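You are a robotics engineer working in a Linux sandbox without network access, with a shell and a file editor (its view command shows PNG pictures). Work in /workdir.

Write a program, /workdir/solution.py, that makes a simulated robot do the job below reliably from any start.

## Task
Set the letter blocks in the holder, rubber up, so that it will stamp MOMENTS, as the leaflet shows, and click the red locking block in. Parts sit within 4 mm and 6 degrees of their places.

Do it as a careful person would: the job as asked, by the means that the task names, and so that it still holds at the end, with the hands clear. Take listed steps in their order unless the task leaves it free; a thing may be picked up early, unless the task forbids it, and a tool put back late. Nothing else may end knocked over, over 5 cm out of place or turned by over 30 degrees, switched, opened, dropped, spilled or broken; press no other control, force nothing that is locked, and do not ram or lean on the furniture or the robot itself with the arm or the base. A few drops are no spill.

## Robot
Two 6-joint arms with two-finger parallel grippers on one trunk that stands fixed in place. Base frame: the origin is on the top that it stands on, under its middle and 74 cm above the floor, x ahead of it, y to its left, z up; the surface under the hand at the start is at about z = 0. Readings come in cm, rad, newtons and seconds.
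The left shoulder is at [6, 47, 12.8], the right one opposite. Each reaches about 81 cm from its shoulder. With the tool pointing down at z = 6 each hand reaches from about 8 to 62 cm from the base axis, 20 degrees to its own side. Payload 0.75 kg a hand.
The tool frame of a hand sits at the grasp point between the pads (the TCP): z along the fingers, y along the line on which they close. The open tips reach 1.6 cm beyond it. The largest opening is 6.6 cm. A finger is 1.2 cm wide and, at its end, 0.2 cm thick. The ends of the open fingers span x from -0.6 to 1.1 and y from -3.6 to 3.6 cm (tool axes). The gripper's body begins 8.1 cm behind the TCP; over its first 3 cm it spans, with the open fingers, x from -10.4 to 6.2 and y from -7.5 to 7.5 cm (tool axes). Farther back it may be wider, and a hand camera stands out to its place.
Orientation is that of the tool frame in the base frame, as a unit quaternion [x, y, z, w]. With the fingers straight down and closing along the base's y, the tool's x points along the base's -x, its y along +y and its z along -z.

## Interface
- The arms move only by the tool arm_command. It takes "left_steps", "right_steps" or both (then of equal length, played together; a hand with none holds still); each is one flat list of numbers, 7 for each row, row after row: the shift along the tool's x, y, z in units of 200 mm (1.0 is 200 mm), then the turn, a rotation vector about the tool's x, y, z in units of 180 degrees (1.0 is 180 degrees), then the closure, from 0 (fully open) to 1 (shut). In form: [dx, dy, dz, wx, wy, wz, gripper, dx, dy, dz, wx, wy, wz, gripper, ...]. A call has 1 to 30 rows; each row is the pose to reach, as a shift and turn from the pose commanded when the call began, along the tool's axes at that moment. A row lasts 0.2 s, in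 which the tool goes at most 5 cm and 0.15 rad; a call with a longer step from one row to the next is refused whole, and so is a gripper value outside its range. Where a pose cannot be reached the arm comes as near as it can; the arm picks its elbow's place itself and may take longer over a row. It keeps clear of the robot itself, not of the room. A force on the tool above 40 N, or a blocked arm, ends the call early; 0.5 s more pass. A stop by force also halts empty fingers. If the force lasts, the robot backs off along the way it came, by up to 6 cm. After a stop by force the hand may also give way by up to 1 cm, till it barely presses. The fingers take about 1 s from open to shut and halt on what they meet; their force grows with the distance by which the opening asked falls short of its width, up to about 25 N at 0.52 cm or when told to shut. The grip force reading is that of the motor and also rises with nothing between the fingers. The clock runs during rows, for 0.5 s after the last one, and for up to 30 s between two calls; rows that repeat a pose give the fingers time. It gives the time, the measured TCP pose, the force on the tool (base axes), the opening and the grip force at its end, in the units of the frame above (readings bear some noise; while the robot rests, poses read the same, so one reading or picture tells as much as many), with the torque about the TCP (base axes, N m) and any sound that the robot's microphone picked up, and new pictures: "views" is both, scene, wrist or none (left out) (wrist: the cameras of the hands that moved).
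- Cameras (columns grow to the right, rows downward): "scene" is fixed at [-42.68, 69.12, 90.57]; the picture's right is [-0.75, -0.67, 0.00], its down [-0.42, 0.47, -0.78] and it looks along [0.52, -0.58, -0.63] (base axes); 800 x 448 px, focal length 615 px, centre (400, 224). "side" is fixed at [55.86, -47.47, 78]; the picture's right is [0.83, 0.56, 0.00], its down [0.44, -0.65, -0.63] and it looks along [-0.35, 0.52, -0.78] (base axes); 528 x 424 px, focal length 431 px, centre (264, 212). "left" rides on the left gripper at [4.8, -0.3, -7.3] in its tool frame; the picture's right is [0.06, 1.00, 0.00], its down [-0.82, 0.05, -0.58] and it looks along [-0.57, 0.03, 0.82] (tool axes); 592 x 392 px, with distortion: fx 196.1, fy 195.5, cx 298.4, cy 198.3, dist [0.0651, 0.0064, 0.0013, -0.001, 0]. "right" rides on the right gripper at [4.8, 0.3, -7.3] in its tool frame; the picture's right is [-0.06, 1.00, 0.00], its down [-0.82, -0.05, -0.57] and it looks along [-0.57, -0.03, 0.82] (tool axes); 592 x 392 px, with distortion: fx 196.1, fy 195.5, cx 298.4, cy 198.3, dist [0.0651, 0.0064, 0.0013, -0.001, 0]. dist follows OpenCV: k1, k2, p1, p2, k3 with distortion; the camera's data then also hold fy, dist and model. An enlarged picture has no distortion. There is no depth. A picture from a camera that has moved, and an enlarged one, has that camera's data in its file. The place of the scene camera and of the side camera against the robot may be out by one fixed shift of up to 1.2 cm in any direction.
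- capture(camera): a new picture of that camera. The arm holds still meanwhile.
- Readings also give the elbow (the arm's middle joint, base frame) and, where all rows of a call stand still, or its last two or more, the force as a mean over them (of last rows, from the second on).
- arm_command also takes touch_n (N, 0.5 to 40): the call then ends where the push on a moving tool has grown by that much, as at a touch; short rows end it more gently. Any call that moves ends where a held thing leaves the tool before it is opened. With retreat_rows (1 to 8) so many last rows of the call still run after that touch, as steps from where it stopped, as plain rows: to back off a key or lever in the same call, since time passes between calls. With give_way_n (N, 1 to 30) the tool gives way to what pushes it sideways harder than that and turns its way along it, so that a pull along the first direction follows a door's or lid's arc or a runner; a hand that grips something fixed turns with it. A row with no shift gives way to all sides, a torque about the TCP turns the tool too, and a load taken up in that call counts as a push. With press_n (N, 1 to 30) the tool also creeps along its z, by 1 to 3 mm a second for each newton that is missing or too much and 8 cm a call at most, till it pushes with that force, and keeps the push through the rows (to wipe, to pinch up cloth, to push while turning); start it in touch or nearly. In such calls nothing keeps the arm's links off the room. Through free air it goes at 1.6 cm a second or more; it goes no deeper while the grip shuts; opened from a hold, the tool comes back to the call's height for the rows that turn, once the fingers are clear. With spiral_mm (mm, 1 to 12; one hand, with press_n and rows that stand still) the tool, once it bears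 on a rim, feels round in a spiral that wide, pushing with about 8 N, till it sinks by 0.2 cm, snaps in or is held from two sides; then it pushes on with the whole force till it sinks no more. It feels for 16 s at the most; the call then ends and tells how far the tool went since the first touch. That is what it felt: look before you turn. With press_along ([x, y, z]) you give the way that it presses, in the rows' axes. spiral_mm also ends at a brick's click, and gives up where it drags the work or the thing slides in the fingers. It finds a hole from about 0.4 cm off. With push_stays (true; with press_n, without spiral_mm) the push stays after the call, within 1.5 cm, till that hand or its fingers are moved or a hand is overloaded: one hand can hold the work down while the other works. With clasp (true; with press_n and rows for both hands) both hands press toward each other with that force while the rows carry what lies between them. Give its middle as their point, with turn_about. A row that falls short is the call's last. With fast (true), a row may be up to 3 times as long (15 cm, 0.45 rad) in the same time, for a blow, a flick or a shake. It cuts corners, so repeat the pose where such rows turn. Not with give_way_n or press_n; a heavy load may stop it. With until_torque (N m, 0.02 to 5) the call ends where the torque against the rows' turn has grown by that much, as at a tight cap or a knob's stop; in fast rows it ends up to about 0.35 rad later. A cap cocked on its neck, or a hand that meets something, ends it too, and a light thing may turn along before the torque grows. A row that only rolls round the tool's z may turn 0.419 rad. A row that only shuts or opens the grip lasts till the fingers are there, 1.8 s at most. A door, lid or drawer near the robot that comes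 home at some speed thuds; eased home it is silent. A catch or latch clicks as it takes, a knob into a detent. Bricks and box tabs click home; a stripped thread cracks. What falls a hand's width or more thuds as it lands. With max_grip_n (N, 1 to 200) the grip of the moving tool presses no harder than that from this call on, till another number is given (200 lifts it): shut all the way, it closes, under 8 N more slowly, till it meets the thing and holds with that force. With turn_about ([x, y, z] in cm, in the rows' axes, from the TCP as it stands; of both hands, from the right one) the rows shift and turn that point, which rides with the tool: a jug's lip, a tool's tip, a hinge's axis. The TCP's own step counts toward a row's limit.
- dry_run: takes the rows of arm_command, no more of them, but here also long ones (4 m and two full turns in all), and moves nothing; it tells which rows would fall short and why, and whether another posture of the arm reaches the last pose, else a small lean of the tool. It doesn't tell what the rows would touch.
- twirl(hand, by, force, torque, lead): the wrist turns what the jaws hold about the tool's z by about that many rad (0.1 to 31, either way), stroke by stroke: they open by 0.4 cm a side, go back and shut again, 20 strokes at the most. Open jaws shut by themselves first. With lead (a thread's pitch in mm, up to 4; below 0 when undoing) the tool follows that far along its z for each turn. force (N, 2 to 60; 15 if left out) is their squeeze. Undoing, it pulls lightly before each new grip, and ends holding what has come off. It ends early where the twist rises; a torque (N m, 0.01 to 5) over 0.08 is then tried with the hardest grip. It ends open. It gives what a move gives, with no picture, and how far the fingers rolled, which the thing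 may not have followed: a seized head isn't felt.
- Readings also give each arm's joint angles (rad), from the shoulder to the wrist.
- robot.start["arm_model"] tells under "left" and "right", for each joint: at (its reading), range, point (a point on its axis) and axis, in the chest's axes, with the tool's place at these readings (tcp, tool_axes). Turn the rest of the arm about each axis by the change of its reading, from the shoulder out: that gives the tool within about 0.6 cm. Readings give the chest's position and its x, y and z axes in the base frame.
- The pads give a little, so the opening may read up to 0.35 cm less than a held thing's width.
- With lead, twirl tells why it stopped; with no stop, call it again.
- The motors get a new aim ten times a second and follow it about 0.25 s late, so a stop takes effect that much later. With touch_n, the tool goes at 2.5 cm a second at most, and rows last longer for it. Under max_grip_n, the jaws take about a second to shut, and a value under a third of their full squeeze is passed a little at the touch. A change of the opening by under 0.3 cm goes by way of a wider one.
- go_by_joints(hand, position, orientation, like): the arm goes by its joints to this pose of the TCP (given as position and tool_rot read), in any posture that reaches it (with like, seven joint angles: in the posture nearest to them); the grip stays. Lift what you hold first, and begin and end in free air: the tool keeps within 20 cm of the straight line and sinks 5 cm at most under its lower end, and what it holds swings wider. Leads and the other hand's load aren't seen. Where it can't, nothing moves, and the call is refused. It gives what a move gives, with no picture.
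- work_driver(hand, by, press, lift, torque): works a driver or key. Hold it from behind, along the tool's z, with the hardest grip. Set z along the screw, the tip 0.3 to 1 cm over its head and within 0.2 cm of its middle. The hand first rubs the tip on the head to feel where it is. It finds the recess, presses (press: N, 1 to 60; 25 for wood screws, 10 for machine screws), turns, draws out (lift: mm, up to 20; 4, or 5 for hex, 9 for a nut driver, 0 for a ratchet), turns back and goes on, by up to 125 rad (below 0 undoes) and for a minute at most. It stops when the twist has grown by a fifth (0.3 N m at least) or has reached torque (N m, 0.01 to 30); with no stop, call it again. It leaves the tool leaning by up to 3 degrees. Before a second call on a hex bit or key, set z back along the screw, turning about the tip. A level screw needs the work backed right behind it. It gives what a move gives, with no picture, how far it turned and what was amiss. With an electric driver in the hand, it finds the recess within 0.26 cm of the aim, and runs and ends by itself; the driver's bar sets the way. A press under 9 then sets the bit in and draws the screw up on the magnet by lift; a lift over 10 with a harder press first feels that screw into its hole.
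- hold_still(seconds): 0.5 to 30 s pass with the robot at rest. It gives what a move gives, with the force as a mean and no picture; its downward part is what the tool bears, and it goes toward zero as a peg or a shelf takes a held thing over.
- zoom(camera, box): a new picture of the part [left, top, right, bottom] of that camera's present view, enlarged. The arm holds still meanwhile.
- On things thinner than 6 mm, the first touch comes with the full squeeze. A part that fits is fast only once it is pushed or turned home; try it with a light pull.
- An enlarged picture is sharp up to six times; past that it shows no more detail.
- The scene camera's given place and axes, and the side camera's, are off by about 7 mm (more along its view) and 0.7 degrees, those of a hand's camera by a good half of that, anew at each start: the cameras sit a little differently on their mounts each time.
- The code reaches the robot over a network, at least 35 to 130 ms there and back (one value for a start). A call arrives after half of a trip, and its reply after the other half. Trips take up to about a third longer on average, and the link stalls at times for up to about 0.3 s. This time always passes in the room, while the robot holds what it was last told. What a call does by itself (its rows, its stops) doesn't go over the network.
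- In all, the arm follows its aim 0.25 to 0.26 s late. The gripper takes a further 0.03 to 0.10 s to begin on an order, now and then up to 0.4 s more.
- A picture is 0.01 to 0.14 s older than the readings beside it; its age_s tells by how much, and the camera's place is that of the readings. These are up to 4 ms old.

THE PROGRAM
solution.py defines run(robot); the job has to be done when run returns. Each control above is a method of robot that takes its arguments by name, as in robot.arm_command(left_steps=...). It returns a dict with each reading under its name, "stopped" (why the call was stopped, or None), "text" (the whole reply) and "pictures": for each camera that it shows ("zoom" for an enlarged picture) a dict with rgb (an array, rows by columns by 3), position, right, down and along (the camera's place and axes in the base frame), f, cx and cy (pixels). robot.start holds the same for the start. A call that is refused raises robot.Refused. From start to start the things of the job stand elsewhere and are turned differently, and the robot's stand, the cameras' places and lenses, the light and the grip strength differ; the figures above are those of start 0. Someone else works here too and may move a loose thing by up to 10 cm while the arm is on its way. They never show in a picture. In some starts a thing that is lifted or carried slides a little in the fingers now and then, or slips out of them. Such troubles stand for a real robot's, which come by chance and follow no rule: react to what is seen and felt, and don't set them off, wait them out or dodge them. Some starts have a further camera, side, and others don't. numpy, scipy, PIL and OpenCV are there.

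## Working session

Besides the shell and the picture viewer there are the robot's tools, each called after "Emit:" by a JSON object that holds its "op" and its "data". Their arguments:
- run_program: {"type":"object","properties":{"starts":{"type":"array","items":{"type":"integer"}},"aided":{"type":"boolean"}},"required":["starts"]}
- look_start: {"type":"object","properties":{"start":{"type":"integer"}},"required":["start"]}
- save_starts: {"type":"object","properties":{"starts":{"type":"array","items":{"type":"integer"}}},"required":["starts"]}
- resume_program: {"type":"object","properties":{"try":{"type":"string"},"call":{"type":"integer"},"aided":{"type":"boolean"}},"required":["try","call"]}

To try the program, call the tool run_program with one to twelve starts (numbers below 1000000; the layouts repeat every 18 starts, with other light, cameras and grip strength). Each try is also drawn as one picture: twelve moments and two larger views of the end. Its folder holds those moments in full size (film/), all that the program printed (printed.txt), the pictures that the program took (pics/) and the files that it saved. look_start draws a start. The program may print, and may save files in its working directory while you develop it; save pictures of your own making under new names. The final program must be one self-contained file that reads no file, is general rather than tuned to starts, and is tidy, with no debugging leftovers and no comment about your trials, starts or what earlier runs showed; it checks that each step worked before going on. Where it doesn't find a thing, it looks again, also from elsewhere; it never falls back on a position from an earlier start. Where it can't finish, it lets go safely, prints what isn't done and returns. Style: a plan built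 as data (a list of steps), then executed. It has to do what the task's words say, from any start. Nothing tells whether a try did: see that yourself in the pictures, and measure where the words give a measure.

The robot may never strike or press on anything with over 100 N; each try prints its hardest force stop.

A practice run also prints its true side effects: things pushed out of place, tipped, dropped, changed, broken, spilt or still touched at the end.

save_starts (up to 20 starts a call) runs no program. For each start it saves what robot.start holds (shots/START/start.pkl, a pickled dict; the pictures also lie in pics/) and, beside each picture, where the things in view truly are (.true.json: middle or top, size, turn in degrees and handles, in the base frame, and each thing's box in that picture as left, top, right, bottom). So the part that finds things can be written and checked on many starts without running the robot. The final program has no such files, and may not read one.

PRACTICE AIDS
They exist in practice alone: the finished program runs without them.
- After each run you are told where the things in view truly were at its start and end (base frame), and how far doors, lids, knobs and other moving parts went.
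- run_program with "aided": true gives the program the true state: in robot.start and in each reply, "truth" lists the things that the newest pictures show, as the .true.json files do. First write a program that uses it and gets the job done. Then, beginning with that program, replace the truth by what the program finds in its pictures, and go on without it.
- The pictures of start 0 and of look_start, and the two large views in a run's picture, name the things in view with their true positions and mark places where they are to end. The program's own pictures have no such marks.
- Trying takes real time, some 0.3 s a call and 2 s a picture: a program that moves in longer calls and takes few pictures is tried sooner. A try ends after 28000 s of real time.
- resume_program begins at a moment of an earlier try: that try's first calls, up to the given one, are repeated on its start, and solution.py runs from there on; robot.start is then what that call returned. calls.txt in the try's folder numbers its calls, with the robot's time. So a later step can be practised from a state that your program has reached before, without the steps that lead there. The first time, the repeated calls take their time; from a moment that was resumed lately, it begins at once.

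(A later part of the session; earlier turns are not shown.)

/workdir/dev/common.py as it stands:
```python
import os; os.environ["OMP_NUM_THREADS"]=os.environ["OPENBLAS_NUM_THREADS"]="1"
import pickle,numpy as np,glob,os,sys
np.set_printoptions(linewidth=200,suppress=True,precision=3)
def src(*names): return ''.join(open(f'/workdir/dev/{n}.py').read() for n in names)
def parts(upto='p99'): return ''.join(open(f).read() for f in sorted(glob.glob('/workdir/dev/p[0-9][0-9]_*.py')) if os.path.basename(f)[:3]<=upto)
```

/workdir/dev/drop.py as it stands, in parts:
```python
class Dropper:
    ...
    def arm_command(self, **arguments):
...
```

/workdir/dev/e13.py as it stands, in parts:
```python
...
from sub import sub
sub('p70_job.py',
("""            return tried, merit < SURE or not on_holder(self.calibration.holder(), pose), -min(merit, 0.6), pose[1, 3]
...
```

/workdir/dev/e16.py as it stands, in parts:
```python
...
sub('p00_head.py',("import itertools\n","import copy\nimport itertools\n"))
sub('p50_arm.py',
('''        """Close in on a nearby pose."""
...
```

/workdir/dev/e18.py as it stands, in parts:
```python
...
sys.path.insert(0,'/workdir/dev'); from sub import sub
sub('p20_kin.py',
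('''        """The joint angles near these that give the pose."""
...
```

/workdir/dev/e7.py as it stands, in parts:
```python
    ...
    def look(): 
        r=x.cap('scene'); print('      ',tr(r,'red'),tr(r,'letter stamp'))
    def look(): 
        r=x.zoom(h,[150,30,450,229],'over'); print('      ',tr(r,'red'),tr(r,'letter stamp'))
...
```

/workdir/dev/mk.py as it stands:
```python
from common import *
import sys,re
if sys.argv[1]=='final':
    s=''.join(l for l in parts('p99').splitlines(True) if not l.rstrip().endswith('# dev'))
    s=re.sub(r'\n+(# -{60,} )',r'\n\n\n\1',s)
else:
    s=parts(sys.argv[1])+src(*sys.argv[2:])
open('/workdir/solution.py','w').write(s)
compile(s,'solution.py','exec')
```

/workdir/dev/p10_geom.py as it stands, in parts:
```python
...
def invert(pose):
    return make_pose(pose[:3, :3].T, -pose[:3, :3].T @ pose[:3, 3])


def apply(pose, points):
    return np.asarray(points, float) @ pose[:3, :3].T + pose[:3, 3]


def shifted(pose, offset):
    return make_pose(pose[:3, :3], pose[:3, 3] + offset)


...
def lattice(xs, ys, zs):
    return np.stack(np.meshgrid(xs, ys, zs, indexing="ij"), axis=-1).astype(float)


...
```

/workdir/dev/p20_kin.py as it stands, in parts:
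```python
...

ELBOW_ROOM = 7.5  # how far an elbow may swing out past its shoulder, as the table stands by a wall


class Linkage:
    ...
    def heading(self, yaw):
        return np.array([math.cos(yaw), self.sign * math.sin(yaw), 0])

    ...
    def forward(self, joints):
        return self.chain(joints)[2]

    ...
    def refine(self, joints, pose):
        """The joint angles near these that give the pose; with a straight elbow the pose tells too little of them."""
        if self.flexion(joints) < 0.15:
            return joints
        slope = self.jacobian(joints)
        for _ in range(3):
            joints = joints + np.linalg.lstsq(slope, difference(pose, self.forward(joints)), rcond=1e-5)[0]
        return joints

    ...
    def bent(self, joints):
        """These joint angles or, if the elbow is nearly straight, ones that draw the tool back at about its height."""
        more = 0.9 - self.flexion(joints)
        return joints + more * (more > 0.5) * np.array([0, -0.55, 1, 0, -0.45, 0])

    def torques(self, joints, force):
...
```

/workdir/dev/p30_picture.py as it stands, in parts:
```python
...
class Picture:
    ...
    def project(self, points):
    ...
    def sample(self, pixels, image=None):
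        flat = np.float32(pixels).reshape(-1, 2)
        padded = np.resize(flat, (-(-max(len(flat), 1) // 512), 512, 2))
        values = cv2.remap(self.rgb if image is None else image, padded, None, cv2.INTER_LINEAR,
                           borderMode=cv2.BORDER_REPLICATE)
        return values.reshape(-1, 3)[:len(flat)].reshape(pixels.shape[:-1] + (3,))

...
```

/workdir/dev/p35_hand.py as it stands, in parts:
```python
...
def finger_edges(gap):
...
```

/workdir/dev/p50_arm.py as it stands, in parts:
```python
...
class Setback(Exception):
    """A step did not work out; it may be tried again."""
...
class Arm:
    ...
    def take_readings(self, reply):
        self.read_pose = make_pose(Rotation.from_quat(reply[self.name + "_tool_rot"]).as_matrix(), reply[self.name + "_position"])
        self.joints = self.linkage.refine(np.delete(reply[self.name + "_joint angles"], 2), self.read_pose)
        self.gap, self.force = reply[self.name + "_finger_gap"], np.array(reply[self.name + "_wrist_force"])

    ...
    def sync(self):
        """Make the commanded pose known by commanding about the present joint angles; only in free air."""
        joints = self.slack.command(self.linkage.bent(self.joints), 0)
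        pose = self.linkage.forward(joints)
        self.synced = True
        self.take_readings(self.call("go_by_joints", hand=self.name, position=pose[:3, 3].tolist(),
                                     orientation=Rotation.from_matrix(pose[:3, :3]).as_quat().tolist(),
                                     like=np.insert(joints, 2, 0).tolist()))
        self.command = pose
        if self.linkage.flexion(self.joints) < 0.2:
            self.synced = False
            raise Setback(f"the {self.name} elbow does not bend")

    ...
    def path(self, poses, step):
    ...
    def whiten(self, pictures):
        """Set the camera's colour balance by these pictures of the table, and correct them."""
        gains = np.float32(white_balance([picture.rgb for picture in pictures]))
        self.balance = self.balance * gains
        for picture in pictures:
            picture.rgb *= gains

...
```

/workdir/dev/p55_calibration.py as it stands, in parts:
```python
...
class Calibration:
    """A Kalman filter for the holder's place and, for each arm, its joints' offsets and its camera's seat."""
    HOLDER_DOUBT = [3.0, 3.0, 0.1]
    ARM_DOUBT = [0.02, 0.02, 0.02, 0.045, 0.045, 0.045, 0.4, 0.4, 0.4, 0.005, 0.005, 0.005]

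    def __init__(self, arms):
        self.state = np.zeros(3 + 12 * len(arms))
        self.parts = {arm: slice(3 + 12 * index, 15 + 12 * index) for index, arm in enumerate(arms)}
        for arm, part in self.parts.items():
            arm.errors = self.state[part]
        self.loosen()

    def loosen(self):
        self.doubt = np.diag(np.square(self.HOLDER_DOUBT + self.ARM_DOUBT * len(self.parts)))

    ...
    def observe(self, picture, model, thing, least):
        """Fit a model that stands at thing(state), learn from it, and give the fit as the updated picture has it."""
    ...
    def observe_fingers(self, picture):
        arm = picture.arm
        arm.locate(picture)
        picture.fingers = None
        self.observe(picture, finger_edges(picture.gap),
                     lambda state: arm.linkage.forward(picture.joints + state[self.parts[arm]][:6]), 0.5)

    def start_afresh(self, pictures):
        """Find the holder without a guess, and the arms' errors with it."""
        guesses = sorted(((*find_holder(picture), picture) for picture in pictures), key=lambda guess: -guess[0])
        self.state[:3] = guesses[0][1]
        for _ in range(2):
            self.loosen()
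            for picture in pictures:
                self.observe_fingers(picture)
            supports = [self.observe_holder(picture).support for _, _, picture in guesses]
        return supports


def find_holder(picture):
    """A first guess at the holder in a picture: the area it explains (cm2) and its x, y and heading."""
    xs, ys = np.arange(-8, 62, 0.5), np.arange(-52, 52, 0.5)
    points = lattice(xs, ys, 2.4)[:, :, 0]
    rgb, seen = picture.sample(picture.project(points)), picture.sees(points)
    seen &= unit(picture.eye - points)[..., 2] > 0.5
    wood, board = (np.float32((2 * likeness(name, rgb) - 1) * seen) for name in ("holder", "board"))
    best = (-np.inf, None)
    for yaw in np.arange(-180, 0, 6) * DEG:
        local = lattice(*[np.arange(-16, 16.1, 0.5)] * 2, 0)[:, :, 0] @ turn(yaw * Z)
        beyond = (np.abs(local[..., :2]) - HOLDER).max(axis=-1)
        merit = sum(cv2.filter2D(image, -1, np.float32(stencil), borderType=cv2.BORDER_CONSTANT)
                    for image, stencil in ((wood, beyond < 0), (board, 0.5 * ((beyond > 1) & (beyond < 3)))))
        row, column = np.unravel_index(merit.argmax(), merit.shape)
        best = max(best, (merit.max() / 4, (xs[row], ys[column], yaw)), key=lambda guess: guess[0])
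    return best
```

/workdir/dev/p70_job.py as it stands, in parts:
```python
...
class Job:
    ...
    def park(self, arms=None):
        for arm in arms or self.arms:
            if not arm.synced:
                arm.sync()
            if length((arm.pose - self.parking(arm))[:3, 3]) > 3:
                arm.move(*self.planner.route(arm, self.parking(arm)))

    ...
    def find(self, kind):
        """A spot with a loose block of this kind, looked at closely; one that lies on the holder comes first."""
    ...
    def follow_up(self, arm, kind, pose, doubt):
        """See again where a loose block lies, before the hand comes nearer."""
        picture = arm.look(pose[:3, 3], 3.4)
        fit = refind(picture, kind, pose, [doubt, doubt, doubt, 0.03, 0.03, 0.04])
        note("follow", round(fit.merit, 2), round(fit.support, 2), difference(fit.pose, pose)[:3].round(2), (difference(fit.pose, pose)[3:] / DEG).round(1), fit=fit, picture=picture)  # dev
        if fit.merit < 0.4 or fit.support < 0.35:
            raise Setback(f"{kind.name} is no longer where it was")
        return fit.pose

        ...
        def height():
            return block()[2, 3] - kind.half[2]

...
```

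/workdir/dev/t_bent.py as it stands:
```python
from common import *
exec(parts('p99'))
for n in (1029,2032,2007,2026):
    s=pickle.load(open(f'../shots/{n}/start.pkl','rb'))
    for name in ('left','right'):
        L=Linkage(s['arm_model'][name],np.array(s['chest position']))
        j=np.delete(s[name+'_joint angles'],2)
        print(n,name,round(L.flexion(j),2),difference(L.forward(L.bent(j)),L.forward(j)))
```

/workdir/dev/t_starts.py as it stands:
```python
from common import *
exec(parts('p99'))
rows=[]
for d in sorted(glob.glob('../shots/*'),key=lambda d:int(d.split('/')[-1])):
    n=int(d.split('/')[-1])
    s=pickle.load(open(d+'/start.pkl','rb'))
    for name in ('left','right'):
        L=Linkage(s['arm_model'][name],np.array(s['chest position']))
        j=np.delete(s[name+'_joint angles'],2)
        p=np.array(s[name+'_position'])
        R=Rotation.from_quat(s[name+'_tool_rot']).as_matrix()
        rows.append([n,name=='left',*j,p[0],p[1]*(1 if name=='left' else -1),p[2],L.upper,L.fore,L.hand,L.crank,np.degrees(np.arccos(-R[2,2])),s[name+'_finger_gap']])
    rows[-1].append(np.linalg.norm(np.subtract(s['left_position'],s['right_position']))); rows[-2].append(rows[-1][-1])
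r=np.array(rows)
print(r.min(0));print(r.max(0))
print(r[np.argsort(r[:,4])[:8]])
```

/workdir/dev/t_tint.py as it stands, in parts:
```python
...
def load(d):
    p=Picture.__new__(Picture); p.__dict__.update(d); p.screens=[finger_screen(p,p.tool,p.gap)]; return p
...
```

Emit:
{"op": "resume_program", "data": {"try": "039_start1031", "call": 255, "aided": true}}

```text
start 1031: the program ran to its end; ended at 506 s after 1 calls; force stops 0; side effects: none; picture: runs/040_start1031/film.png
truly, at the start (base frame, cm): pink letter block middle [6.6, 7.5, 2.0], turned -95.0 degrees; yellow letter block middle [8.8, -14.0, 2.0], turned -81.0 degrees; pink letter block middle [12.5, 29.6, 2.0], turned -34.0 degrees; blue letter block middle [8.7, -0.7, 2.0], turned 76.0 degrees; orange letter block middle [29.7, 20.5, 2.0], turned -78.0 degrees; white letter block middle [23.4, -29.8, 2.0], turned -86.0 degrees; red locking block middle [23.8, -6.5, 1.9], turned -158.0 degrees; title stamp leaflet middle [47.8, -0.9, 13.3], turned -88.0 degrees; grey letter block middle [20.0, -21.0, 2.0], turned -78.0 degrees; purple letter block middle [26.0, 2.5, 2.0], turned -95.0 degrees; blue project board middle [20.0, -1.0, 0.7], turned -90.0 degrees; letter stamp holder middle [15.5, -1.0, 1.8], turned -90.0 degrees; green twine spool middle [51.5, 54.0, 2.5], turned 90.0 degrees
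truly, at the end (base frame, cm): pink letter block middle [15.4, -9.8, 3.2], turned -90.0 degrees; yellow letter block middle [15.4, -6.9, 3.2], turned 90.0 degrees; pink letter block middle [15.4, -4.0, 3.2], turned -90.0 degrees; green letter block middle [15.4, -1.1, 3.2], turned -90.0 degrees; blue letter block middle [15.4, 1.4, 3.2], turned -90.0 degrees; orange letter block middle [15.4, 3.8, 3.2], turned -90.0 degrees; white letter block middle [22.5, -26.4, 2.0], turned -86.0 degrees; red locking block middle [23.8, -6.5, 1.9], turned -158.0 degrees; grey letter block middle [20.0, -21.0, 2.0], turned -78.0 degrees; green twine spool middle [51.5, 54.0, 2.5], turned 90.0 degrees; folded cream baby top middle [30.3, 73.6, 3.4], turned -89.0 degrees; letter stamp holder middle [15.4, -1.1, 1.8], turned -90.0 degrees; folded blue baby top middle [30.4, 73.8, 1.4], turned -91.0 degrees; blue project board middle [20.0, -1.0, 0.7], turned -90.0 degrees; cream keepsake tray middle [30.2, 74.0, 1.3], turned -90.0 degrees; purple letter block middle [26.0, 2.5, 2.0], turned -95.0 degrees
['stopped', 'text', 'time_s', 'left_position', 'left_tool_rot', 'left_wrist_force', 'left_ft_torque', 'left_finger_gap', 'left_finger_force', 'left_joint angles', 'left_elbow', 'right_position', 'right_tool_rot', 'right_wrist_force', 'right_ft_torque', 'right_finger_gap', 'right_finger_force', 'right_joint angles', 'right_elbow', 'chest position', 'chest axes', 'taken', 'truth', 'pictures', 'arm_model']
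[{'name': 'white letter block', 'centre': [22.5, -26.4, 2.0], 'size': [2.0, 3.0, 2.8], 'yaw': -86.0, 'tilt': 0, 'foot_top_z': [0.6, 3.5]}]
```

```bash
cd /workdir/dev; cat > e21.py <<'E'
import sys
sys.path.insert(0,'/workdir/dev'); from sub import sub
sub('p70_job.py',
('''        if fit.merit < 0.4 or fit.support < 0.35:
            raise Setback(f"{kind.name} is no longer''','''        if fit.merit < 0.1 or fit.support < 0.3 or fit.score < 0.8:
            raise Setback(f"{kind.name} is no longer'''))
sub('p55_calibration.py',
('0.045, 0.045, 0.045, 0.4, 0.4, 0.4, 0.005','0.045, 0.045, 0.045, 0.25, 0.25, 0.25, 0.005'),
('''        self.observe(picture, finger_edges(picture.gap),
                     lambda state: arm.linkage.forward(picture.joints + state[self.parts[arm]][:6]), 0.5)
''','''        return self.observe(picture, finger_edges(picture.gap),
                            lambda state: arm.linkage.forward(picture.joints + state[self.parts[arm]][:6]), 0.7)
'''),
('''        self.state[:3] = guesses[0][1]
        for _ in range(2):
            self.loosen()
            for picture in pictures:
                self.observe_fingers(picture)
''','''        self.state[:3] = guesses[0][1]
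        for arm in self.parts:
            arm.errors[6:] = *find_camera_shift([picture for picture in pictures if picture.arm is arm]), 0, 0, 0
        for _ in range(2):
            self.loosen()
            if len({picture.arm for picture in pictures if self.observe_fingers(picture).support >= 0.7}) < len(self.parts):
                raise Setback("the fingertips are not in sight")
'''),
('''def find_holder(picture):''','''def find_camera_shift(pictures):
    """A first guess at how far a hand's camera sits off its given place, from the dark outline of the open fingers."""
    picture, brightest = pictures[0], np.max([picture.rgb for picture in pictures], axis=0)
    edges, tool = finger_edges(picture.gap)(None, None), picture.pose @ invert(picture.arm.mount)
    tool = tool @ picture.arm.given_mount @ invert(picture.arm.given_mount)
    shifts = lattice(*[np.arange(-2.4, 2.41, 0.15)] * 3).reshape(-1, 1, 3)
    outer, inner = (np.log(picture.sample(picture.project(apply(tool, edges.points[::3] + side * edges.outward[::3] - shifts)),
                                          brightest).max(axis=-1) + 20) for side in (0.12, -0.12))
    return shifts[np.clip(outer - inner, -0.6, 0.6).mean(axis=1).argmax(), 0]


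def find_holder(picture):'''))
sub('p55_calibration.py',
('''    edges, tool = finger_edges(picture.gap)(None, None), picture.pose @ invert(picture.arm.mount)
    tool = tool @ picture.arm.given_mount @ invert(picture.arm.given_mount)
    shifts = lattice(*[np.arange(-2.4, 2.41, 0.15)] * 3).reshape(-1, 1, 3)
    outer, inner = (np.log(picture.sample(picture.project(apply(tool, edges.points[::3] + side * edges.outward[::3] - shifts)),
                                          brightest).max(axis=-1) + 20) for side in (0.12, -0.12))
    return shifts[np.clip(outer - inner, -0.6, 0.6).mean(axis=1).argmax(), 0]
''','''    edges, tool = finger_edges(picture.gap)(None, None), picture.pose @ invert(picture.arm.given_mount)
    shifts = lattice(*[np.arange(-2.4, 2.41, 0.15)] * 3).reshape(-1, 1, 3)

    def shade(beside):
        points = apply(tool, (edges.points + beside * edges.outward)[::3] - shifts)
        return np.log(picture.sample(picture.project(points), brightest).max(axis=-1) + 20)
    return shifts[np.clip(shade(0.12) - shade(-0.12), -0.6, 0.6).mean(axis=1).argmax(), 0]
'''))
E
python e21.py
cat > ../solution.py <<'E'
import numpy as np
def show(tag,r): print(tag,r["right_position"],r["right_joint angles"],r["stopped"])
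def rows(robot,d,n):
    return robot.arm_command(right_steps=[float(v) for i in range(n) for v in (*(np.array(d)/20*(i+1)/n),0,0,0,0)])
def run(robot):
    s=robot.start; show("start",s)
    h=np.array([np.cos(0.986),np.sin(0.986),0]); p=np.array(s["right_position"]); q=[0,1,0,0]
    def go(tag,pos,like=[0.99,0.5,0,1.0,0,1.7,0.98]):
        try: r=robot.go_by_joints(hand="right",position=[float(v) for v in pos],orientation=q,like=like); show(tag,r); return r
        except robot.Refused as e: print(tag,"refused",str(e)[:200])
    T=np.array([-1,1,-1])
    go("down",p-[0,0,4])
    go("in",p-[0,0,1]-6*h)
    go("back",p-0.1*h)
    show("out",rows(robot,T*h*2,3))
    show("inward",rows(robot,-T*h*5+T*[0,0,3],4))
    for k in range(2):
        show("out2",rows(robot,T*h*5,4))
        show("down2",rows(robot,T*[0,0,-3],1))
        show("in2",rows(robot,-T*h*5+T*[0,0,-3],3))
        show("up2",rows(robot,T*[0,0,6],3))
E
```

```text
(no output)
```

Emit:
{"op": "run_program", "data": {"starts": [1029], "aided": true}}

```text
start 1029: the program ran to its end; ended at 16 s after 13 calls; force stops 0; side effects: none; picture: runs/041_start1029/film.png
truly, at the start (base frame, cm): pink letter block middle [18.2, -6.3, 2.0], turned -47.0 degrees; yellow letter block middle [10.7, 27.8, 1.4], turned -21.0 degrees; pink letter block middle [28.9, 27.6, 1.7], turned -44.0 degrees; green letter block middle [42.7, -21.0, 2.0], turned 61.0 degrees; blue letter block middle [15.1, 6.2, 1.7], turned -91.0 degrees; orange letter block middle [27.9, 9.9, 2.0], turned -106.0 degrees; white letter block middle [41.7, 11.9, 2.0], turned 167.0 degrees; red locking block middle [41.2, -1.6, 1.9], turned 116.0 degrees; purple letter block middle [36.0, -2.5, 2.0], turned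 -95.0 degrees; blue project board middle [30.0, -6.0, 0.7], turned -90.0 degrees; letter stamp holder middle [25.5, -6.0, 1.8], turned -90.0 degrees; title stamp leaflet middle [58.2, -5.2, 13.3], turned -89.0 degrees; grey letter block middle [30.0, -26.0, 2.0], turned -78.0 degrees; green twine spool middle [61.5, 49.0, 2.5], turned 90.0 degrees
truly, at the end (base frame, cm): pink letter block middle [18.2, -6.3, 2.0], turned -47.0 degrees; yellow letter block middle [10.7, 27.8, 1.4], turned -21.0 degrees; pink letter block middle [28.9, 27.6, 1.7], turned -44.0 degrees; green letter block middle [42.7, -21.0, 2.0], turned 61.0 degrees; blue letter block middle [15.1, 6.2, 1.7], turned -91.0 degrees; orange letter block middle [27.9, 9.9, 2.0], turned -106.0 degrees; white letter block middle [41.7, 11.9, 2.0], turned 167.0 degrees; red locking block middle [41.2, -1.6, 1.9], turned 116.0 degrees; purple letter block middle [36.0, -2.5, 2.0], turned -95.0 degrees; blue project board middle [30.0, -6.0, 0.7], turned -90.0 degrees; letter stamp holder middle [25.5, -6.0, 1.8], turned -90.0 degrees; title stamp leaflet middle [58.2, -5.2, 13.3], turned -89.0 degrees; grey letter block middle [30.0, -26.0, 2.0], turned -78.0 degrees; green twine spool middle [61.5, 49.0, 2.5], turned 90.0 degrees
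start [35.32, -2.74, 20.61] [0.986, 0.901, 0.0, 0.194, 0.0, 2.086, 0.981] None
down [35.91, -1.97, 17.06] [0.986, 1.049, 0.0, 0.023, -0.002, 2.133, 0.981] None
in [35.68, -2.29, 17.06] [0.986, 1.049, 0.0, 0.024, -0.002, 2.152, 0.981] None
back [35.45, -2.6, 18.59] [0.986, 1.019, 0.0, 0.026, -0.002, 2.164, 0.981] None
out [35.86, -2.01, 18.59] [0.986, 0.953, 0.0, 0.161, -0.002, 2.07, 0.981] None
inward [34.67, -3.77, 21.62] [0.986, 0.958, 0.0, 0.035, -0.002, 2.211, 0.981] None
out2 [35.05, -3.2, 21.57] [0.986, 0.916, 0.0, 0.122, -0.002, 2.138, 0.981] None
down2 [34.84, -3.5, 20.9] [0.986, 0.965, 0.0, 0.051, -0.002, 2.194, 0.981] None
in2 [34.84, -3.5, 20.92] [0.986, 0.965, 0.0, 0.049, 0.0, 2.194, 0.981] None
up2 [34.65, -3.75, 21.67] [0.986, 0.958, 0.0, 0.035, -0.002, 2.211, 0.981] None
out2 [35.04, -3.2, 21.61] [0.986, 0.916, 0.0, 0.122, -0.002, 2.14, 0.981] None
down2 [34.88, -3.47, 20.7] [0.986, 0.974, 0.0, 0.038, 0.0, 2.197, 0.981] None
in2 [34.87, -3.48, 20.7] [0.986, 0.976, 0.0, 0.037, 0.0, 2.201, 0.981] None
up2 [34.65, -3.76, 21.64] [0.986, 0.958, 0.0, 0.033, -0.002, 2.211, 0.981] None
```

```bash
cd /workdir; cat > solution.py <<'E'
import numpy as np
def show(tag,r): print(tag,r["time_s"],r["right_position"],r["right_joint angles"],r["stopped"], r["text"][r["text"].find("chest axes")+60:][:0])
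def rows(robot,d,n):
    return robot.arm_command(right_steps=[float(v) for i in range(n) for v in (*(np.array(d)/20*(i+1)/n),0,0,0,0)])
def run(robot):
    s=robot.start; show("start",s)
    h=np.array([np.cos(0.986),np.sin(0.986),0]); p=np.array(s["right_position"]); q=[0,1,0,0]
    T=np.array([-1,1,-1])
    for d in (3,8,20):
        print(d,robot.dry_run(right_steps=[*map(float,-T*h*d/20),0,0,0,0])["text"][:400])
    def go(tag,pos,**k):
        try: r=robot.go_by_joints(hand="right",position=[float(v) for v in pos],orientation=q,**k); show(tag,r); print("   ",r["text"][:200].split("time_s")[0]); return r
        except robot.Refused as e: print(tag,"refused",str(e)[:200])
    go("in15 like",p-15*h+[0,0,2],like=[0.99,0.1,0,1.5,0,1.6,0.98])
    go("in15 nolike",p-15*h+[0,0,2])
    go("in25 like",p-25*h+[0,0,2],like=[0.99,-0.2,0,1.8,0,1.6,0.98])
    go("park like",[30,-35,22],like=[0.45,-0.3,0,1.9,0,1.55,0.45])
E
```

```text
(no output)
```

Emit:
{"op": "run_program", "data": {"starts": [1029], "aided": true}}

```text
start 1029: the program ran to its end; ended at 6 s after 7 calls; force stops 0; side effects: none; picture: runs/042_start1029/film.png
truly, at the start (base frame, cm): pink letter block middle [18.2, -6.3, 2.0], turned -47.0 degrees; yellow letter block middle [10.7, 27.8, 1.4], turned -21.0 degrees; pink letter block middle [28.9, 27.6, 1.7], turned -44.0 degrees; green letter block middle [42.7, -21.0, 2.0], turned 61.0 degrees; blue letter block middle [15.1, 6.2, 1.7], turned -91.0 degrees; orange letter block middle [27.9, 9.9, 2.0], turned -106.0 degrees; white letter block middle [41.7, 11.9, 2.0], turned 167.0 degrees; red locking block middle [41.2, -1.6, 1.9], turned 116.0 degrees; purple letter block middle [36.0, -2.5, 2.0], turned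 -95.0 degrees; blue project board middle [30.0, -6.0, 0.7], turned -90.0 degrees; letter stamp holder middle [25.5, -6.0, 1.8], turned -90.0 degrees; title stamp leaflet middle [58.2, -5.2, 13.3], turned -89.0 degrees; grey letter block middle [30.0, -26.0, 2.0], turned -78.0 degrees; green twine spool middle [61.5, 49.0, 2.5], turned 90.0 degrees
truly, at the end (base frame, cm): pink letter block middle [18.2, -6.3, 2.0], turned -47.0 degrees; yellow letter block middle [10.7, 27.8, 1.4], turned -21.0 degrees; pink letter block middle [28.9, 27.6, 1.7], turned -44.0 degrees; green letter block middle [42.7, -21.0, 2.0], turned 61.0 degrees; blue letter block middle [15.1, 6.2, 1.7], turned -91.0 degrees; orange letter block middle [27.9, 9.9, 2.0], turned -106.0 degrees; white letter block middle [41.7, 11.9, 2.0], turned 167.0 degrees; red locking block middle [41.2, -1.6, 1.9], turned 116.0 degrees; grey letter block middle [30.0, -26.0, 2.0], turned -78.0 degrees; letter stamp holder middle [25.5, -6.0, 1.8], turned -90.0 degrees; blue project board middle [30.0, -6.0, 0.7], turned -90.0 degrees; purple letter block middle [36.0, -2.5, 2.0], turned -95.0 degrees; title stamp leaflet middle [58.2, -5.2, 13.3], turned -89.0 degrees; green twine spool middle [61.5, 49.0, 2.5], turned 90.0 degrees; pink twine spool middle [62.5, -60.0, 2.5], turned 90.0 degrees
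start 0.0 [35.32, -2.74, 20.61] [0.986, 0.901, 0.0, 0.194, 0.0, 2.086, 0.981] None 
3 every row is in reach
8 every row is in reach
20 every row is in reach
in15 like 2.6 [27.09, -15.05, 21.65] [0.988, 0.103, 0.0, 1.484, 0.0, 1.592, 0.983] None 
    
in15 nolike 3.4 [27.09, -15.06, 21.64] [0.988, 0.098, 0.0, 1.489, 0.0, 1.585, 0.983] None 
    
in25 like 4.6 [21.58, -23.43, 22.1] [0.986, -0.239, 0.0, 1.852, 0.0, 1.548, 0.983] None 
    
park like 6.0 [30.03, -34.93, 21.52] [0.464, -0.281, 0.0, 1.911, 0.003, 1.534, 0.463] None
```

```bash
cd /workdir/dev; cat > e22.py <<'E'
import sys
sys.path.insert(0,'/workdir/dev'); from sub import sub
sub('p20_kin.py',
('''        """These joint angles or, if the elbow is nearly straight, ones that draw the tool back at about its height."""
        more = 0.9 - self.flexion(joints)
        return joints + more * (more > 0.5) * np.array([0, -0.55, 1, 0, -0.45, 0])
''','''        """These joint angles or, if the elbow is straight, ones that draw the tool well back at about its height."""
        flexion = self.flexion(joints)
        return joints if flexion > STRAIGHT else joints + (1.35 - flexion) * np.array([0, -0.6, 1, 0, -0.4, 0])
'''),
('self.flexion(joints) < 0.15','self.flexion(joints) < STRAIGHT'),
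('''as the table stands by a wall
''','''as the table stands by a wall
STRAIGHT = 0.17  # the flexion under which an elbow counts as straight
'''))
sub('p50_arm.py',('self.linkage.flexion(self.joints) < 0.2:','self.linkage.flexion(self.joints) < STRAIGHT:'))
E
python e22.py; python t_bent.py
cat > xl2.py <<'E'


def note(*a, **k):
    pass


def run(robot):
    np.set_printoptions(linewidth=200, suppress=True, precision=3)
    job = Job(robot)
    for arm in job.arms:
        if arm.linkage.flexion(arm.joints) < STRAIGHT:
            print(arm.name, "start", arm.joints)
            if FLIP:
                pose = shifted(arm.pose, -5 * arm.linkage.heading(arm.joints[0]))
                arm.take_readings(robot.go_by_joints(hand=arm.name, position=pose[:3, 3].tolist(), orientation=[0, 1, 0, 0]))
                print("flipped", arm.joints)
            for _ in range(3):
                try:
                    arm.sync()
                    break
                except Setback as fault:
                    print(fault, arm.joints)
            print("synced", arm.joints, arm.pose[:3, 3])
    job.park()
    print([arm.pose[:3, 3] for arm in job.arms])


FLIP = True
E
python mk.py p99 xl2
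```

```text
1029 left 1.22 [0. 0. 0. 0. 0. 0.]
1029 right -0.0 [ -8.461 -12.78   -0.299   0.     -0.     -0.   ]
2032 left 0.08 [-6.5   13.566 -0.994 -0.    -0.     0.   ]
2032 right 1.51 [0. 0. 0. 0. 0. 0.]
2007 left 1.25 [0. 0. 0. 0. 0. 0.]
2007 right 0.32 [0. 0. 0. 0. 0. 0.]
2026 left 1.25 [0. 0. 0. 0. 0. 0.]
2026 right 0.41 [0. 0. 0. 0. 0. 0.]
```

Emit:
{"op": "save_starts", "data": {"starts": [2040,2041,2042,2043,2044,2045,2046,2047,2048,2049,2050,2051,2052,2053,2054,2055,2056,2057,2058,2059]}}

```text
shots/2040: start.pkl, pics/000_scene.true.json, pics/000_right.true.json, pics/000_left.true.json, pics/000_side.true.json
shots/2041: start.pkl, pics/000_scene.true.json, pics/000_right.true.json, pics/000_left.true.json, pics/000_side.true.json
shots/2042: start.pkl, pics/000_scene.true.json, pics/000_right.true.json, pics/000_left.true.json, pics/000_side.true.json
shots/2043: start.pkl, pics/000_scene.true.json, pics/000_right.true.json, pics/000_left.true.json, pics/000_side.true.json
shots/2044: start.pkl, pics/000_scene.true.json, pics/000_right.true.json, pics/000_left.true.json, pics/000_side.true.json
shots/2045: start.pkl, pics/000_scene.true.json, pics/000_right.true.json, pics/000_left.true.json, pics/000_side.true.json
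shots/2046: start.pkl, pics/000_scene.true.json, pics/000_right.true.json, pics/000_left.true.json, pics/000_side.true.json
shots/2047: start.pkl, pics/000_scene.true.json, pics/000_right.true.json, pics/000_left.true.json, pics/000_side.true.json
shots/2048: start.pkl, pics/000_scene.true.json, pics/000_right.true.json, pics/000_left.true.json, pics/000_side.true.json
shots/2049: start.pkl, pics/000_scene.true.json, pics/000_right.true.json, pics/000_left.true.json, pics/000_side.true.json
shots/2050: start.pkl, pics/000_scene.true.json, pics/000_right.true.json, pics/000_left.true.json, pics/000_side.true.json
shots/2051: start.pkl, pics/000_scene.true.json, pics/000_right.true.json, pics/000_left.true.json, pics/000_side.true.json
shots/2052: start.pkl, pics/000_scene.true.json, pics/000_right.true.json, pics/000_left.true.json, pics/000_side.true.json
shots/2053: start.pkl, pics/000_scene.true.json, pics/000_right.true.json, pics/000_left.true.json, pics/000_side.true.json
shots/2054: start.pkl, pics/000_scene.true.json, pics/000_right.true.json, pics/000_left.true.json, pics/000_side.true.json
shots/2055: start.pkl, pics/000_scene.true.json, pics/000_right.true.json, pics/000_left.true.json, pics/000_side.true.json
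shots/2056: start.pkl, pics/000_scene.true.json, pics/000_right.true.json, pics/000_left.true.json, pics/000_side.true.json
shots/2057: start.pkl, pics/000_scene.true.json, pics/000_right.true.json, pics/000_left.true.json, pics/000_side.true.json
shots/2058: start.pkl, pics/000_scene.true.json, pics/000_right.true.json, pics/000_left.true.json, pics/000_side.true.json
shots/2059: start.pkl, pics/000_scene.true.json, pics/000_right.true.json, pics/000_left.true.json, pics/000_side.true.json
```

Emit:
{"op": "save_starts", "data": {"starts": [2060,2061,2062,2063,2064,2065,2066,2067,2068,2069,2070,2071,2072,2073,2074,2075,2076,2077,2078,2079]}}

```text
shots/2060: start.pkl, pics/000_scene.true.json, pics/000_right.true.json, pics/000_left.true.json, pics/000_side.true.json
shots/2061: start.pkl, pics/000_scene.true.json, pics/000_right.true.json, pics/000_left.true.json, pics/000_side.true.json
shots/2062: start.pkl, pics/000_scene.true.json, pics/000_right.true.json, pics/000_left.true.json, pics/000_side.true.json
shots/2063: start.pkl, pics/000_scene.true.json, pics/000_right.true.json, pics/000_left.true.json, pics/000_side.true.json
shots/2064: start.pkl, pics/000_scene.true.json, pics/000_right.true.json, pics/000_left.true.json, pics/000_side.true.json
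shots/2065: start.pkl, pics/000_scene.true.json, pics/000_right.true.json, pics/000_left.true.json, pics/000_side.true.json
shots/2066: start.pkl, pics/000_scene.true.json, pics/000_right.true.json, pics/000_left.true.json, pics/000_side.true.json
shots/2067: start.pkl, pics/000_scene.true.json, pics/000_right.true.json, pics/000_left.true.json, pics/000_side.true.json
shots/2068: start.pkl, pics/000_scene.true.json, pics/000_right.true.json, pics/000_left.true.json, pics/000_side.true.json
shots/2069: start.pkl, pics/000_scene.true.json, pics/000_right.true.json, pics/000_left.true.json, pics/000_side.true.json
shots/2070: start.pkl, pics/000_scene.true.json, pics/000_right.true.json, pics/000_left.true.json, pics/000_side.true.json
shots/2071: start.pkl, pics/000_scene.true.json, pics/000_right.true.json, pics/000_left.true.json, pics/000_side.true.json
shots/2072: start.pkl, pics/000_scene.true.json, pics/000_right.true.json, pics/000_left.true.json, pics/000_side.true.json
shots/2073: start.pkl, pics/000_scene.true.json, pics/000_right.true.json, pics/000_left.true.json, pics/000_side.true.json
shots/2074: start.pkl, pics/000_scene.true.json, pics/000_right.true.json, pics/000_left.true.json, pics/000_side.true.json
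shots/2075: start.pkl, pics/000_scene.true.json, pics/000_right.true.json, pics/000_left.true.json, pics/000_side.true.json
shots/2076: start.pkl, pics/000_scene.true.json, pics/000_right.true.json, pics/000_left.true.json, pics/000_side.true.json
shots/2077: start.pkl, pics/000_scene.true.json, pics/000_right.true.json, pics/000_left.true.json, pics/000_side.true.json
shots/2078: start.pkl, pics/000_scene.true.json, pics/000_right.true.json, pics/000_left.true.json, pics/000_side.true.json
shots/2079: start.pkl, pics/000_scene.true.json, pics/000_right.true.json, pics/000_left.true.json, pics/000_side.true.json
```

Emit:
{"op": "save_starts", "data": {"starts": [2080,2081,2082,2083,2084,2085,2086,2087,2088,2089,2090,2091,2092,2093,2094,2095,2096,2097,2098,2099]}}

```text
shots/2080: start.pkl, pics/000_scene.true.json, pics/000_right.true.json, pics/000_left.true.json, pics/000_side.true.json
shots/2081: start.pkl, pics/000_scene.true.json, pics/000_right.true.json, pics/000_left.true.json, pics/000_side.true.json
shots/2082: start.pkl, pics/000_scene.true.json, pics/000_right.true.json, pics/000_left.true.json, pics/000_side.true.json
shots/2083: start.pkl, pics/000_scene.true.json, pics/000_right.true.json, pics/000_left.true.json, pics/000_side.true.json
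shots/2084: start.pkl, pics/000_scene.true.json, pics/000_right.true.json, pics/000_left.true.json, pics/000_side.true.json
shots/2085: start.pkl, pics/000_scene.true.json, pics/000_right.true.json, pics/000_left.true.json, pics/000_side.true.json
shots/2086: start.pkl, pics/000_scene.true.json, pics/000_right.true.json, pics/000_left.true.json, pics/000_side.true.json
shots/2087: start.pkl, pics/000_scene.true.json, pics/000_right.true.json, pics/000_left.true.json, pics/000_side.true.json
shots/2088: start.pkl, pics/000_scene.true.json, pics/000_right.true.json, pics/000_left.true.json, pics/000_side.true.json
shots/2089: start.pkl, pics/000_scene.true.json, pics/000_right.true.json, pics/000_left.true.json, pics/000_side.true.json
shots/2090: start.pkl, pics/000_scene.true.json, pics/000_right.true.json, pics/000_left.true.json, pics/000_side.true.json
shots/2091: start.pkl, pics/000_scene.true.json, pics/000_right.true.json, pics/000_left.true.json, pics/000_side.true.json
shots/2092: start.pkl, pics/000_scene.true.json, pics/000_right.true.json, pics/000_left.true.json, pics/000_side.true.json
shots/2093: start.pkl, pics/000_scene.true.json, pics/000_right.true.json, pics/000_left.true.json, pics/000_side.true.json
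shots/2094: start.pkl, pics/000_scene.true.json, pics/000_right.true.json, pics/000_left.true.json, pics/000_side.true.json
shots/2095: start.pkl, pics/000_scene.true.json, pics/000_right.true.json, pics/000_left.true.json, pics/000_side.true.json
shots/2096: start.pkl, pics/000_scene.true.json, pics/000_right.true.json, pics/000_left.true.json, pics/000_side.true.json
shots/2097: start.pkl, pics/000_scene.true.json, pics/000_right.true.json, pics/000_left.true.json, pics/000_side.true.json
shots/2098: start.pkl, pics/000_scene.true.json, pics/000_right.true.json, pics/000_left.true.json, pics/000_side.true.json
shots/2099: start.pkl, pics/000_scene.true.json, pics/000_right.true.json, pics/000_left.true.json, pics/000_side.true.json
```

```bash
cd /workdir/dev; python t_starts.py; cat > t_fing3.py <<'E'
from common import *
exec(parts('p99'))
def note(*a,**k): pass
class R: Refused=Exception
A=[]
for d in sorted(glob.glob('../shots/*'),key=lambda d:int(d.split('/')[-1])):
    s=pickle.load(open(d+'/start.pkl','rb'))
    for name in ('left','right'):
        r=R(); r.start=s; arm=Arm(r,name,[]); arm.call=lambda *x,**k: s
        p=arm.look(); arm.whiten([p]); cal=Calibration([arm])
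        sh=find_camera_shift([p]); arm.errors[6:]=*sh,0,0,0
        sup=[]
        for _ in range(2):
            cal.loosen(); sup.append(cal.observe_fingers(p).support)
        a=np.r_[sh,sup,arm.errors[6:9]]; A.append(a)
        if min(sup)<0.85 or np.abs(a[:3]-a[5:]).max()>0.25: print(d[9:],name,a.round(2))
A=np.array(A); print(len(A)); print(np.percentile(A,[0,10,50,90,100],axis=0).round(2))
E
time timeout 550 python t_fing3.py
```

```text
[ 0.     0.    -0.065 -0.464  0.194 -0.002  1.491 -0.065 25.44  -0.59  20.28  30.582 29.99  19.971  0.196  0.472  6.56  21.709]
[2099.       1.       1.124    0.901    1.965    0.005    2.086    1.117   44.04    48.72    35.18    30.594   30.012   19.983    0.196    2.225    6.64    95.945]
[[1029.       0.       0.986    0.901    0.194    0.       2.086    0.981   35.32     2.74    20.61    30.59    30.      19.974    0.196    2.225    6.61    27.682]
 [2032.       1.       1.124    0.836    0.272    0.       2.051    1.117   28.8     -0.59    21.95    30.587   30.      19.973    0.196    1.025    6.58    43.405]
 [2040.       1.       1.122    0.803    0.337    0.002    2.019    1.115   28.82    -0.43    21.86    30.585   30.006   19.983    0.196    1.025    6.63    45.923]
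 [2045.       1.       0.984    0.782    0.377    0.       2.       0.977   35.08     3.3     21.92    30.592   29.994   19.973    0.196    0.924    6.61    21.709]
 [2007.       0.       0.977    0.71     0.515    0.       1.936    0.972   35.03     3.95    21.88    30.588   29.998   19.973    0.196    1.025    6.59    33.747]
 [2064.       1.       0.976    0.695    0.541    0.       1.922    0.97    35.05     4.16    21.94    30.587   30.001   19.983    0.196    0.924    6.59    23.121]
 [2062.       0.       0.976    0.691    0.55     0.       1.918    0.972   35.04     4.13    21.9     30.586   29.998   19.973    0.196    0.924    6.59    27.742]
 [2046.       1.       0.974    0.674    0.579    0.       1.906    0.967   35.02     4.43    21.88    30.589   29.996   19.973    0.196    1.025    6.59    25.566]]
2003 right [-0.6  -0.    0.75  0.83  0.83 -0.62  0.03  0.56]
2037 left [-0.15 -0.    0.15  0.99  0.99  0.01 -0.02 -0.14]
2039 right [-0.15 -0.15 -0.15  0.83  0.84 -0.15 -0.17 -0.33]
2057 right [-0.6   0.3  -0.15  0.95  0.95 -0.61  0.3   0.11]
2082 right [-0.3  -0.15 -0.    0.97  0.97 -0.12 -0.13 -0.28]
2089 right [-0.15 -0.15 -0.15  0.96  0.96 -0.24 -0.17  0.13]
238
[[-1.5  -0.75 -1.2   0.83  0.83 -1.57 -0.74 -1.23]
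 [-0.9  -0.3  -0.6   0.94  0.94 -0.83 -0.33 -0.54]
 [-0.3  -0.   -0.    0.97  0.97 -0.36 -0.01  0.02]
 [ 0.15  0.3   0.6   0.99  0.99  0.12  0.27  0.56]
 [ 0.6   0.75  1.35  0.99  0.99  0.59  0.72  1.31]]
real	1m3.462s
user	1m0.648s
sys	0m4.071s
```

Emit:
{"op": "run_program", "data": {"starts": [1029,2032,2040,2045], "aided": true}}

```text
start 1029: the program crashed; ended at 12 s after 7 calls; force stops 0; side effects: none; picture: runs/046_start1029/film.png
truly, at the start (base frame, cm): pink letter block middle [18.2, -6.3, 2.0], turned -47.0 degrees; yellow letter block middle [10.7, 27.8, 1.4], turned -21.0 degrees; pink letter block middle [28.9, 27.6, 1.7], turned -44.0 degrees; green letter block middle [42.7, -21.0, 2.0], turned 61.0 degrees; blue letter block middle [15.1, 6.2, 1.7], turned -91.0 degrees; orange letter block middle [27.9, 9.9, 2.0], turned -106.0 degrees; white letter block middle [41.7, 11.9, 2.0], turned 167.0 degrees; red locking block middle [41.2, -1.6, 1.9], turned 116.0 degrees; purple letter block middle [36.0, -2.5, 2.0], turned -95.0 degrees; blue project board middle [30.0, -6.0, 0.7], turned -90.0 degrees; letter stamp holder middle [25.5, -6.0, 1.8], turned -90.0 degrees; title stamp leaflet middle [58.2, -5.2, 13.3], turned -89.0 degrees; grey letter block middle [30.0, -26.0, 2.0], turned -78.0 degrees; green twine spool middle [61.5, 49.0, 2.5], turned 90.0 degrees
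truly, at the end (base frame, cm): pink letter block middle [18.2, -6.3, 2.0], turned -47.0 degrees; yellow letter block middle [10.7, 27.8, 1.4], turned -21.0 degrees; pink letter block middle [28.9, 27.6, 1.7], turned -44.0 degrees; green letter block middle [42.7, -21.0, 2.0], turned 61.0 degrees; blue letter block middle [15.1, 6.2, 1.7], turned -91.0 degrees; orange letter block middle [27.9, 9.9, 2.0], turned -106.0 degrees; white letter block middle [41.7, 11.9, 2.0], turned 167.0 degrees; red locking block middle [41.2, -1.6, 1.9], turned 116.0 degrees; purple letter block middle [36.0, -2.5, 2.0], turned -95.0 degrees; blue project board middle [30.0, -6.0, 0.7], turned -90.0 degrees; letter stamp holder middle [25.5, -6.0, 1.8], turned -90.0 degrees; title stamp leaflet middle [58.2, -5.2, 13.3], turned -89.0 degrees; grey letter block middle [30.0, -26.0, 2.0], turned -78.0 degrees; folded cream baby top middle [40.2, 68.6, 3.4], turned -89.0 degrees; folded blue baby top middle [40.4, 68.8, 1.4], turned -91.0 degrees; cream keepsake tray middle [40.2, 69.0, 1.3], turned -90.0 degrees
right start [0.986 0.901 0.194 0.    2.086 0.981]
flipped [ 0.986  0.965  0.026 -0.002  2.201  0.981]
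the right elbow does not bend [ 0.986  0.965  0.028 -0.002  2.211  0.981]
the right elbow does not bend [ 0.986  0.965  0.028 -0.002  2.211  0.981]
the right elbow does not bend [ 0.986  0.965  0.026 -0.002  2.211  0.981]
synced [ 0.986  0.965  0.026 -0.002  2.211  0.981] [34.723 -3.713 21.488]
Traceback (most recent call last):
  File "solution.py", line 1858, in run
    job.park()
    ~~~~~~~~^^
  File "solution.py", line 1457, in park
    arm.sync()
    ~~~~~~~~^^
  File "solution.py", line 905, in sync
    raise Setback(f"the {self.name} elbow does not bend")
<run_path>.Setback: the right elbow does not bend

start 2032: the program ran to its end; ended at 14 s after 5 calls; force stops 0; side effects: none; picture: runs/046_start2032/film.png
truly, at the start (base frame, cm): pink letter block middle [23.0, -44.8, 1.4], turned 76.0 degrees; yellow letter block middle [31.6, -13.5, 2.0], turned 139.0 degrees; pink letter block middle [29.2, 4.5, 2.0], turned 57.0 degrees; green letter block middle [26.4, -30.2, 2.0], turned 4.0 degrees; blue letter block middle [25.2, 19.2, 2.0], turned 162.0 degrees; orange letter block middle [25.9, -22.9, 2.0], turned -124.0 degrees; white letter block middle [1.4, -32.2, 1.4], turned 122.0 degrees; red locking block middle [10.3, 22.3, 1.9], turned -110.0 degrees; purple letter block middle [26.0, -2.5, 2.0], turned -95.0 degrees; title stamp leaflet middle [48.0, -5.8, 13.3], turned -88.0 degrees; blue project board middle [20.0, -6.0, 0.7], turned -90.0 degrees; letter stamp holder middle [15.5, -6.0, 1.8], turned -90.0 degrees; grey letter block middle [20.0, -26.0, 2.0], turned -78.0 degrees; pink twine spool middle [52.5, -60.0, 2.5], turned 90.0 degrees
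truly, at the end (base frame, cm): pink letter block middle [23.0, -44.8, 1.4], turned 76.0 degrees; yellow letter block middle [31.6, -13.5, 2.0], turned 139.0 degrees; pink letter block middle [29.2, 4.5, 2.0], turned 57.0 degrees; green letter block middle [26.4, -30.2, 2.0], turned 4.0 degrees; blue letter block middle [25.2, 19.2, 2.0], turned 162.0 degrees; orange letter block middle [25.9, -22.9, 2.0], turned -124.0 degrees; white letter block middle [1.4, -32.2, 1.4], turned 122.0 degrees; red locking block middle [10.3, 22.3, 1.9], turned -110.0 degrees; grey letter block middle [20.0, -26.0, 2.0], turned -78.0 degrees; folded cream baby top middle [30.3, 68.6, 3.4], turned -89.0 degrees; green twine spool middle [51.5, 49.0, 2.5], turned 90.0 degrees; folded blue baby top middle [30.4, 68.8, 1.4], turned -91.0 degrees; cream keepsake tray middle [30.2, 69.0, 1.3], turned -90.0 degrees; pink twine spool middle [52.5, -60.0, 2.5], turned 90.0 degrees; blue project board middle [20.0, -6.0, 0.7], turned -90.0 degrees; letter stamp holder middle [15.5, -6.0, 1.8], turned -90.0 degrees
left start [1.124 0.836 0.272 0.    2.051 1.117]
flipped [ 1.125  0.467  0.993 -0.     1.715  1.119]
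synced [1.123 0.467 1.    0.001 1.713 1.12 ] [26.69  3.82 20.06]
[array([26.8 , 44.04, 22.03]), array([ 26.82, -43.99,  21.91])]

start 2040: the program ran to its end; ended at 14 s after 5 calls; force stops 0; side effects: none; picture: runs/046_start2040/film.png
truly, at the start (base frame, cm): pink letter block middle [6.8, -6.7, 2.0], turned -8.0 degrees; yellow letter block middle [5.7, 7.0, 1.9], turned 138.0 degrees; pink letter block middle [34.6, 11.7, 1.8], turned 45.0 degrees; green letter block middle [31.1, -20.1, 2.0], turned -48.0 degrees; blue letter block middle [2.8, -19.9, 1.4], turned -151.0 degrees; orange letter block middle [29.0, -28.2, 2.0], turned 176.0 degrees; white letter block middle [19.2, -20.4, 2.0], turned 164.0 degrees; red locking block middle [29.9, -8.8, 1.9], turned -18.0 degrees; purple letter block middle [26.0, -2.5, 2.0], turned -95.0 degrees; title stamp leaflet middle [48.2, -4.5, 13.3], turned -90.0 degrees; blue project board middle [20.0, -6.0, 0.7], turned -90.0 degrees; letter stamp holder middle [15.5, -6.0, 1.8], turned -90.0 degrees; grey letter block middle [20.0, -26.0, 2.0], turned -78.0 degrees; pink twine spool middle [52.5, -60.0, 2.5], turned 90.0 degrees
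truly, at the end (base frame, cm): pink letter block middle [6.8, -6.7, 2.0], turned -8.0 degrees; yellow letter block middle [5.7, 7.0, 1.9], turned 138.0 degrees; pink letter block middle [34.6, 11.7, 1.8], turned 45.0 degrees; green letter block middle [31.1, -20.1, 2.0], turned -48.0 degrees; blue letter block middle [2.8, -19.9, 1.4], turned -151.0 degrees; orange letter block middle [29.0, -28.2, 2.0], turned 176.0 degrees; white letter block middle [19.2, -20.4, 2.0], turned 164.0 degrees; red locking block middle [29.9, -8.8, 1.9], turned -18.0 degrees; grey letter block middle [20.0, -26.0, 2.0], turned -78.0 degrees; folded cream baby top middle [30.3, 68.6, 3.4], turned -89.0 degrees; green twine spool middle [51.5, 49.0, 2.5], turned 90.0 degrees; folded blue baby top middle [30.4, 68.8, 1.4], turned -91.0 degrees; cream keepsake tray middle [30.2, 69.0, 1.3], turned -90.0 degrees; pink twine spool middle [52.5, -60.0, 2.5], turned 90.0 degrees; blue project board middle [20.0, -6.0, 0.7], turned -90.0 degrees; letter stamp holder middle [15.5, -6.0, 1.8], turned -90.0 degrees
left start [1.122 0.803 0.337 0.002 2.019 1.115]
flipped [ 1.123  0.462  1.    -0.     1.713  1.123]
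synced [ 1.123  0.46   1.004 -0.     1.715  1.123] [26.68  4.   20.29]
[array([26.7 , 44.14, 21.85]), array([ 26.74, -44.04,  21.91])]

start 2045: the program ran to its end; ended at 14 s after 4 calls; force stops 0; side effects: none; picture: runs/046_start2045/film.png
truly, at the start (base frame, cm): pink letter block middle [40.1, -16.6, 2.0], turned 51.0 degrees; yellow letter block middle [26.5, -21.5, 2.0], turned -174.0 degrees; pink letter block middle [18.0, 3.5, 2.0], turned 157.0 degrees; green letter block middle [7.6, -16.9, 1.4], turned 84.0 degrees; blue letter block middle [43.2, -4.6, 2.0], turned 63.0 degrees; orange letter block middle [25.7, 9.6, 2.0], turned 29.0 degrees; white letter block middle [15.4, -6.4, 1.8], turned 122.0 degrees; red locking block middle [18.3, 17.7, 1.9], turned 147.0 degrees; purple letter block middle [36.0, -2.5, 2.0], turned -95.0 degrees; blue project board middle [30.0, -6.0, 0.7], turned -90.0 degrees; letter stamp holder middle [25.5, -6.0, 1.8], turned -90.0 degrees; grey letter block middle [30.0, -26.0, 2.0], turned -78.0 degrees; title stamp leaflet middle [58.0, -6.0, 13.3], turned -90.0 degrees
truly, at the end (base frame, cm): pink letter block middle [40.1, -16.6, 2.0], turned 51.0 degrees; yellow letter block middle [26.5, -21.5, 2.0], turned -174.0 degrees; pink letter block middle [18.0, 3.5, 2.0], turned 157.0 degrees; green letter block middle [7.6, -16.9, 1.4], turned 84.0 degrees; blue letter block middle [43.2, -4.6, 2.0], turned 63.0 degrees; orange letter block middle [25.7, 9.6, 2.0], turned 29.0 degrees; white letter block middle [15.4, -6.4, 1.8], turned 122.0 degrees; red locking block middle [18.3, 17.7, 1.9], turned 147.0 degrees; grey letter block middle [30.0, -26.0, 2.0], turned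 -78.0 degrees; folded cream baby top middle [40.2, 68.6, 3.4], turned -89.0 degrees; folded blue baby top middle [40.4, 68.8, 1.4], turned -91.0 degrees; cream keepsake tray middle [40.2, 69.0, 1.3], turned -90.0 degrees; green twine spool middle [61.5, 49.0, 2.5], turned 90.0 degrees; letter stamp holder middle [25.5, -6.0, 1.8], turned -90.0 degrees; pink twine spool middle [62.5, -60.0, 2.5], turned 90.0 degrees; blue project board middle [30.0, -6.0, 0.7], turned -90.0 degrees
[array([26.73, 44.05, 21.82]), array([ 26.67, -44.02,  21.88])]
```

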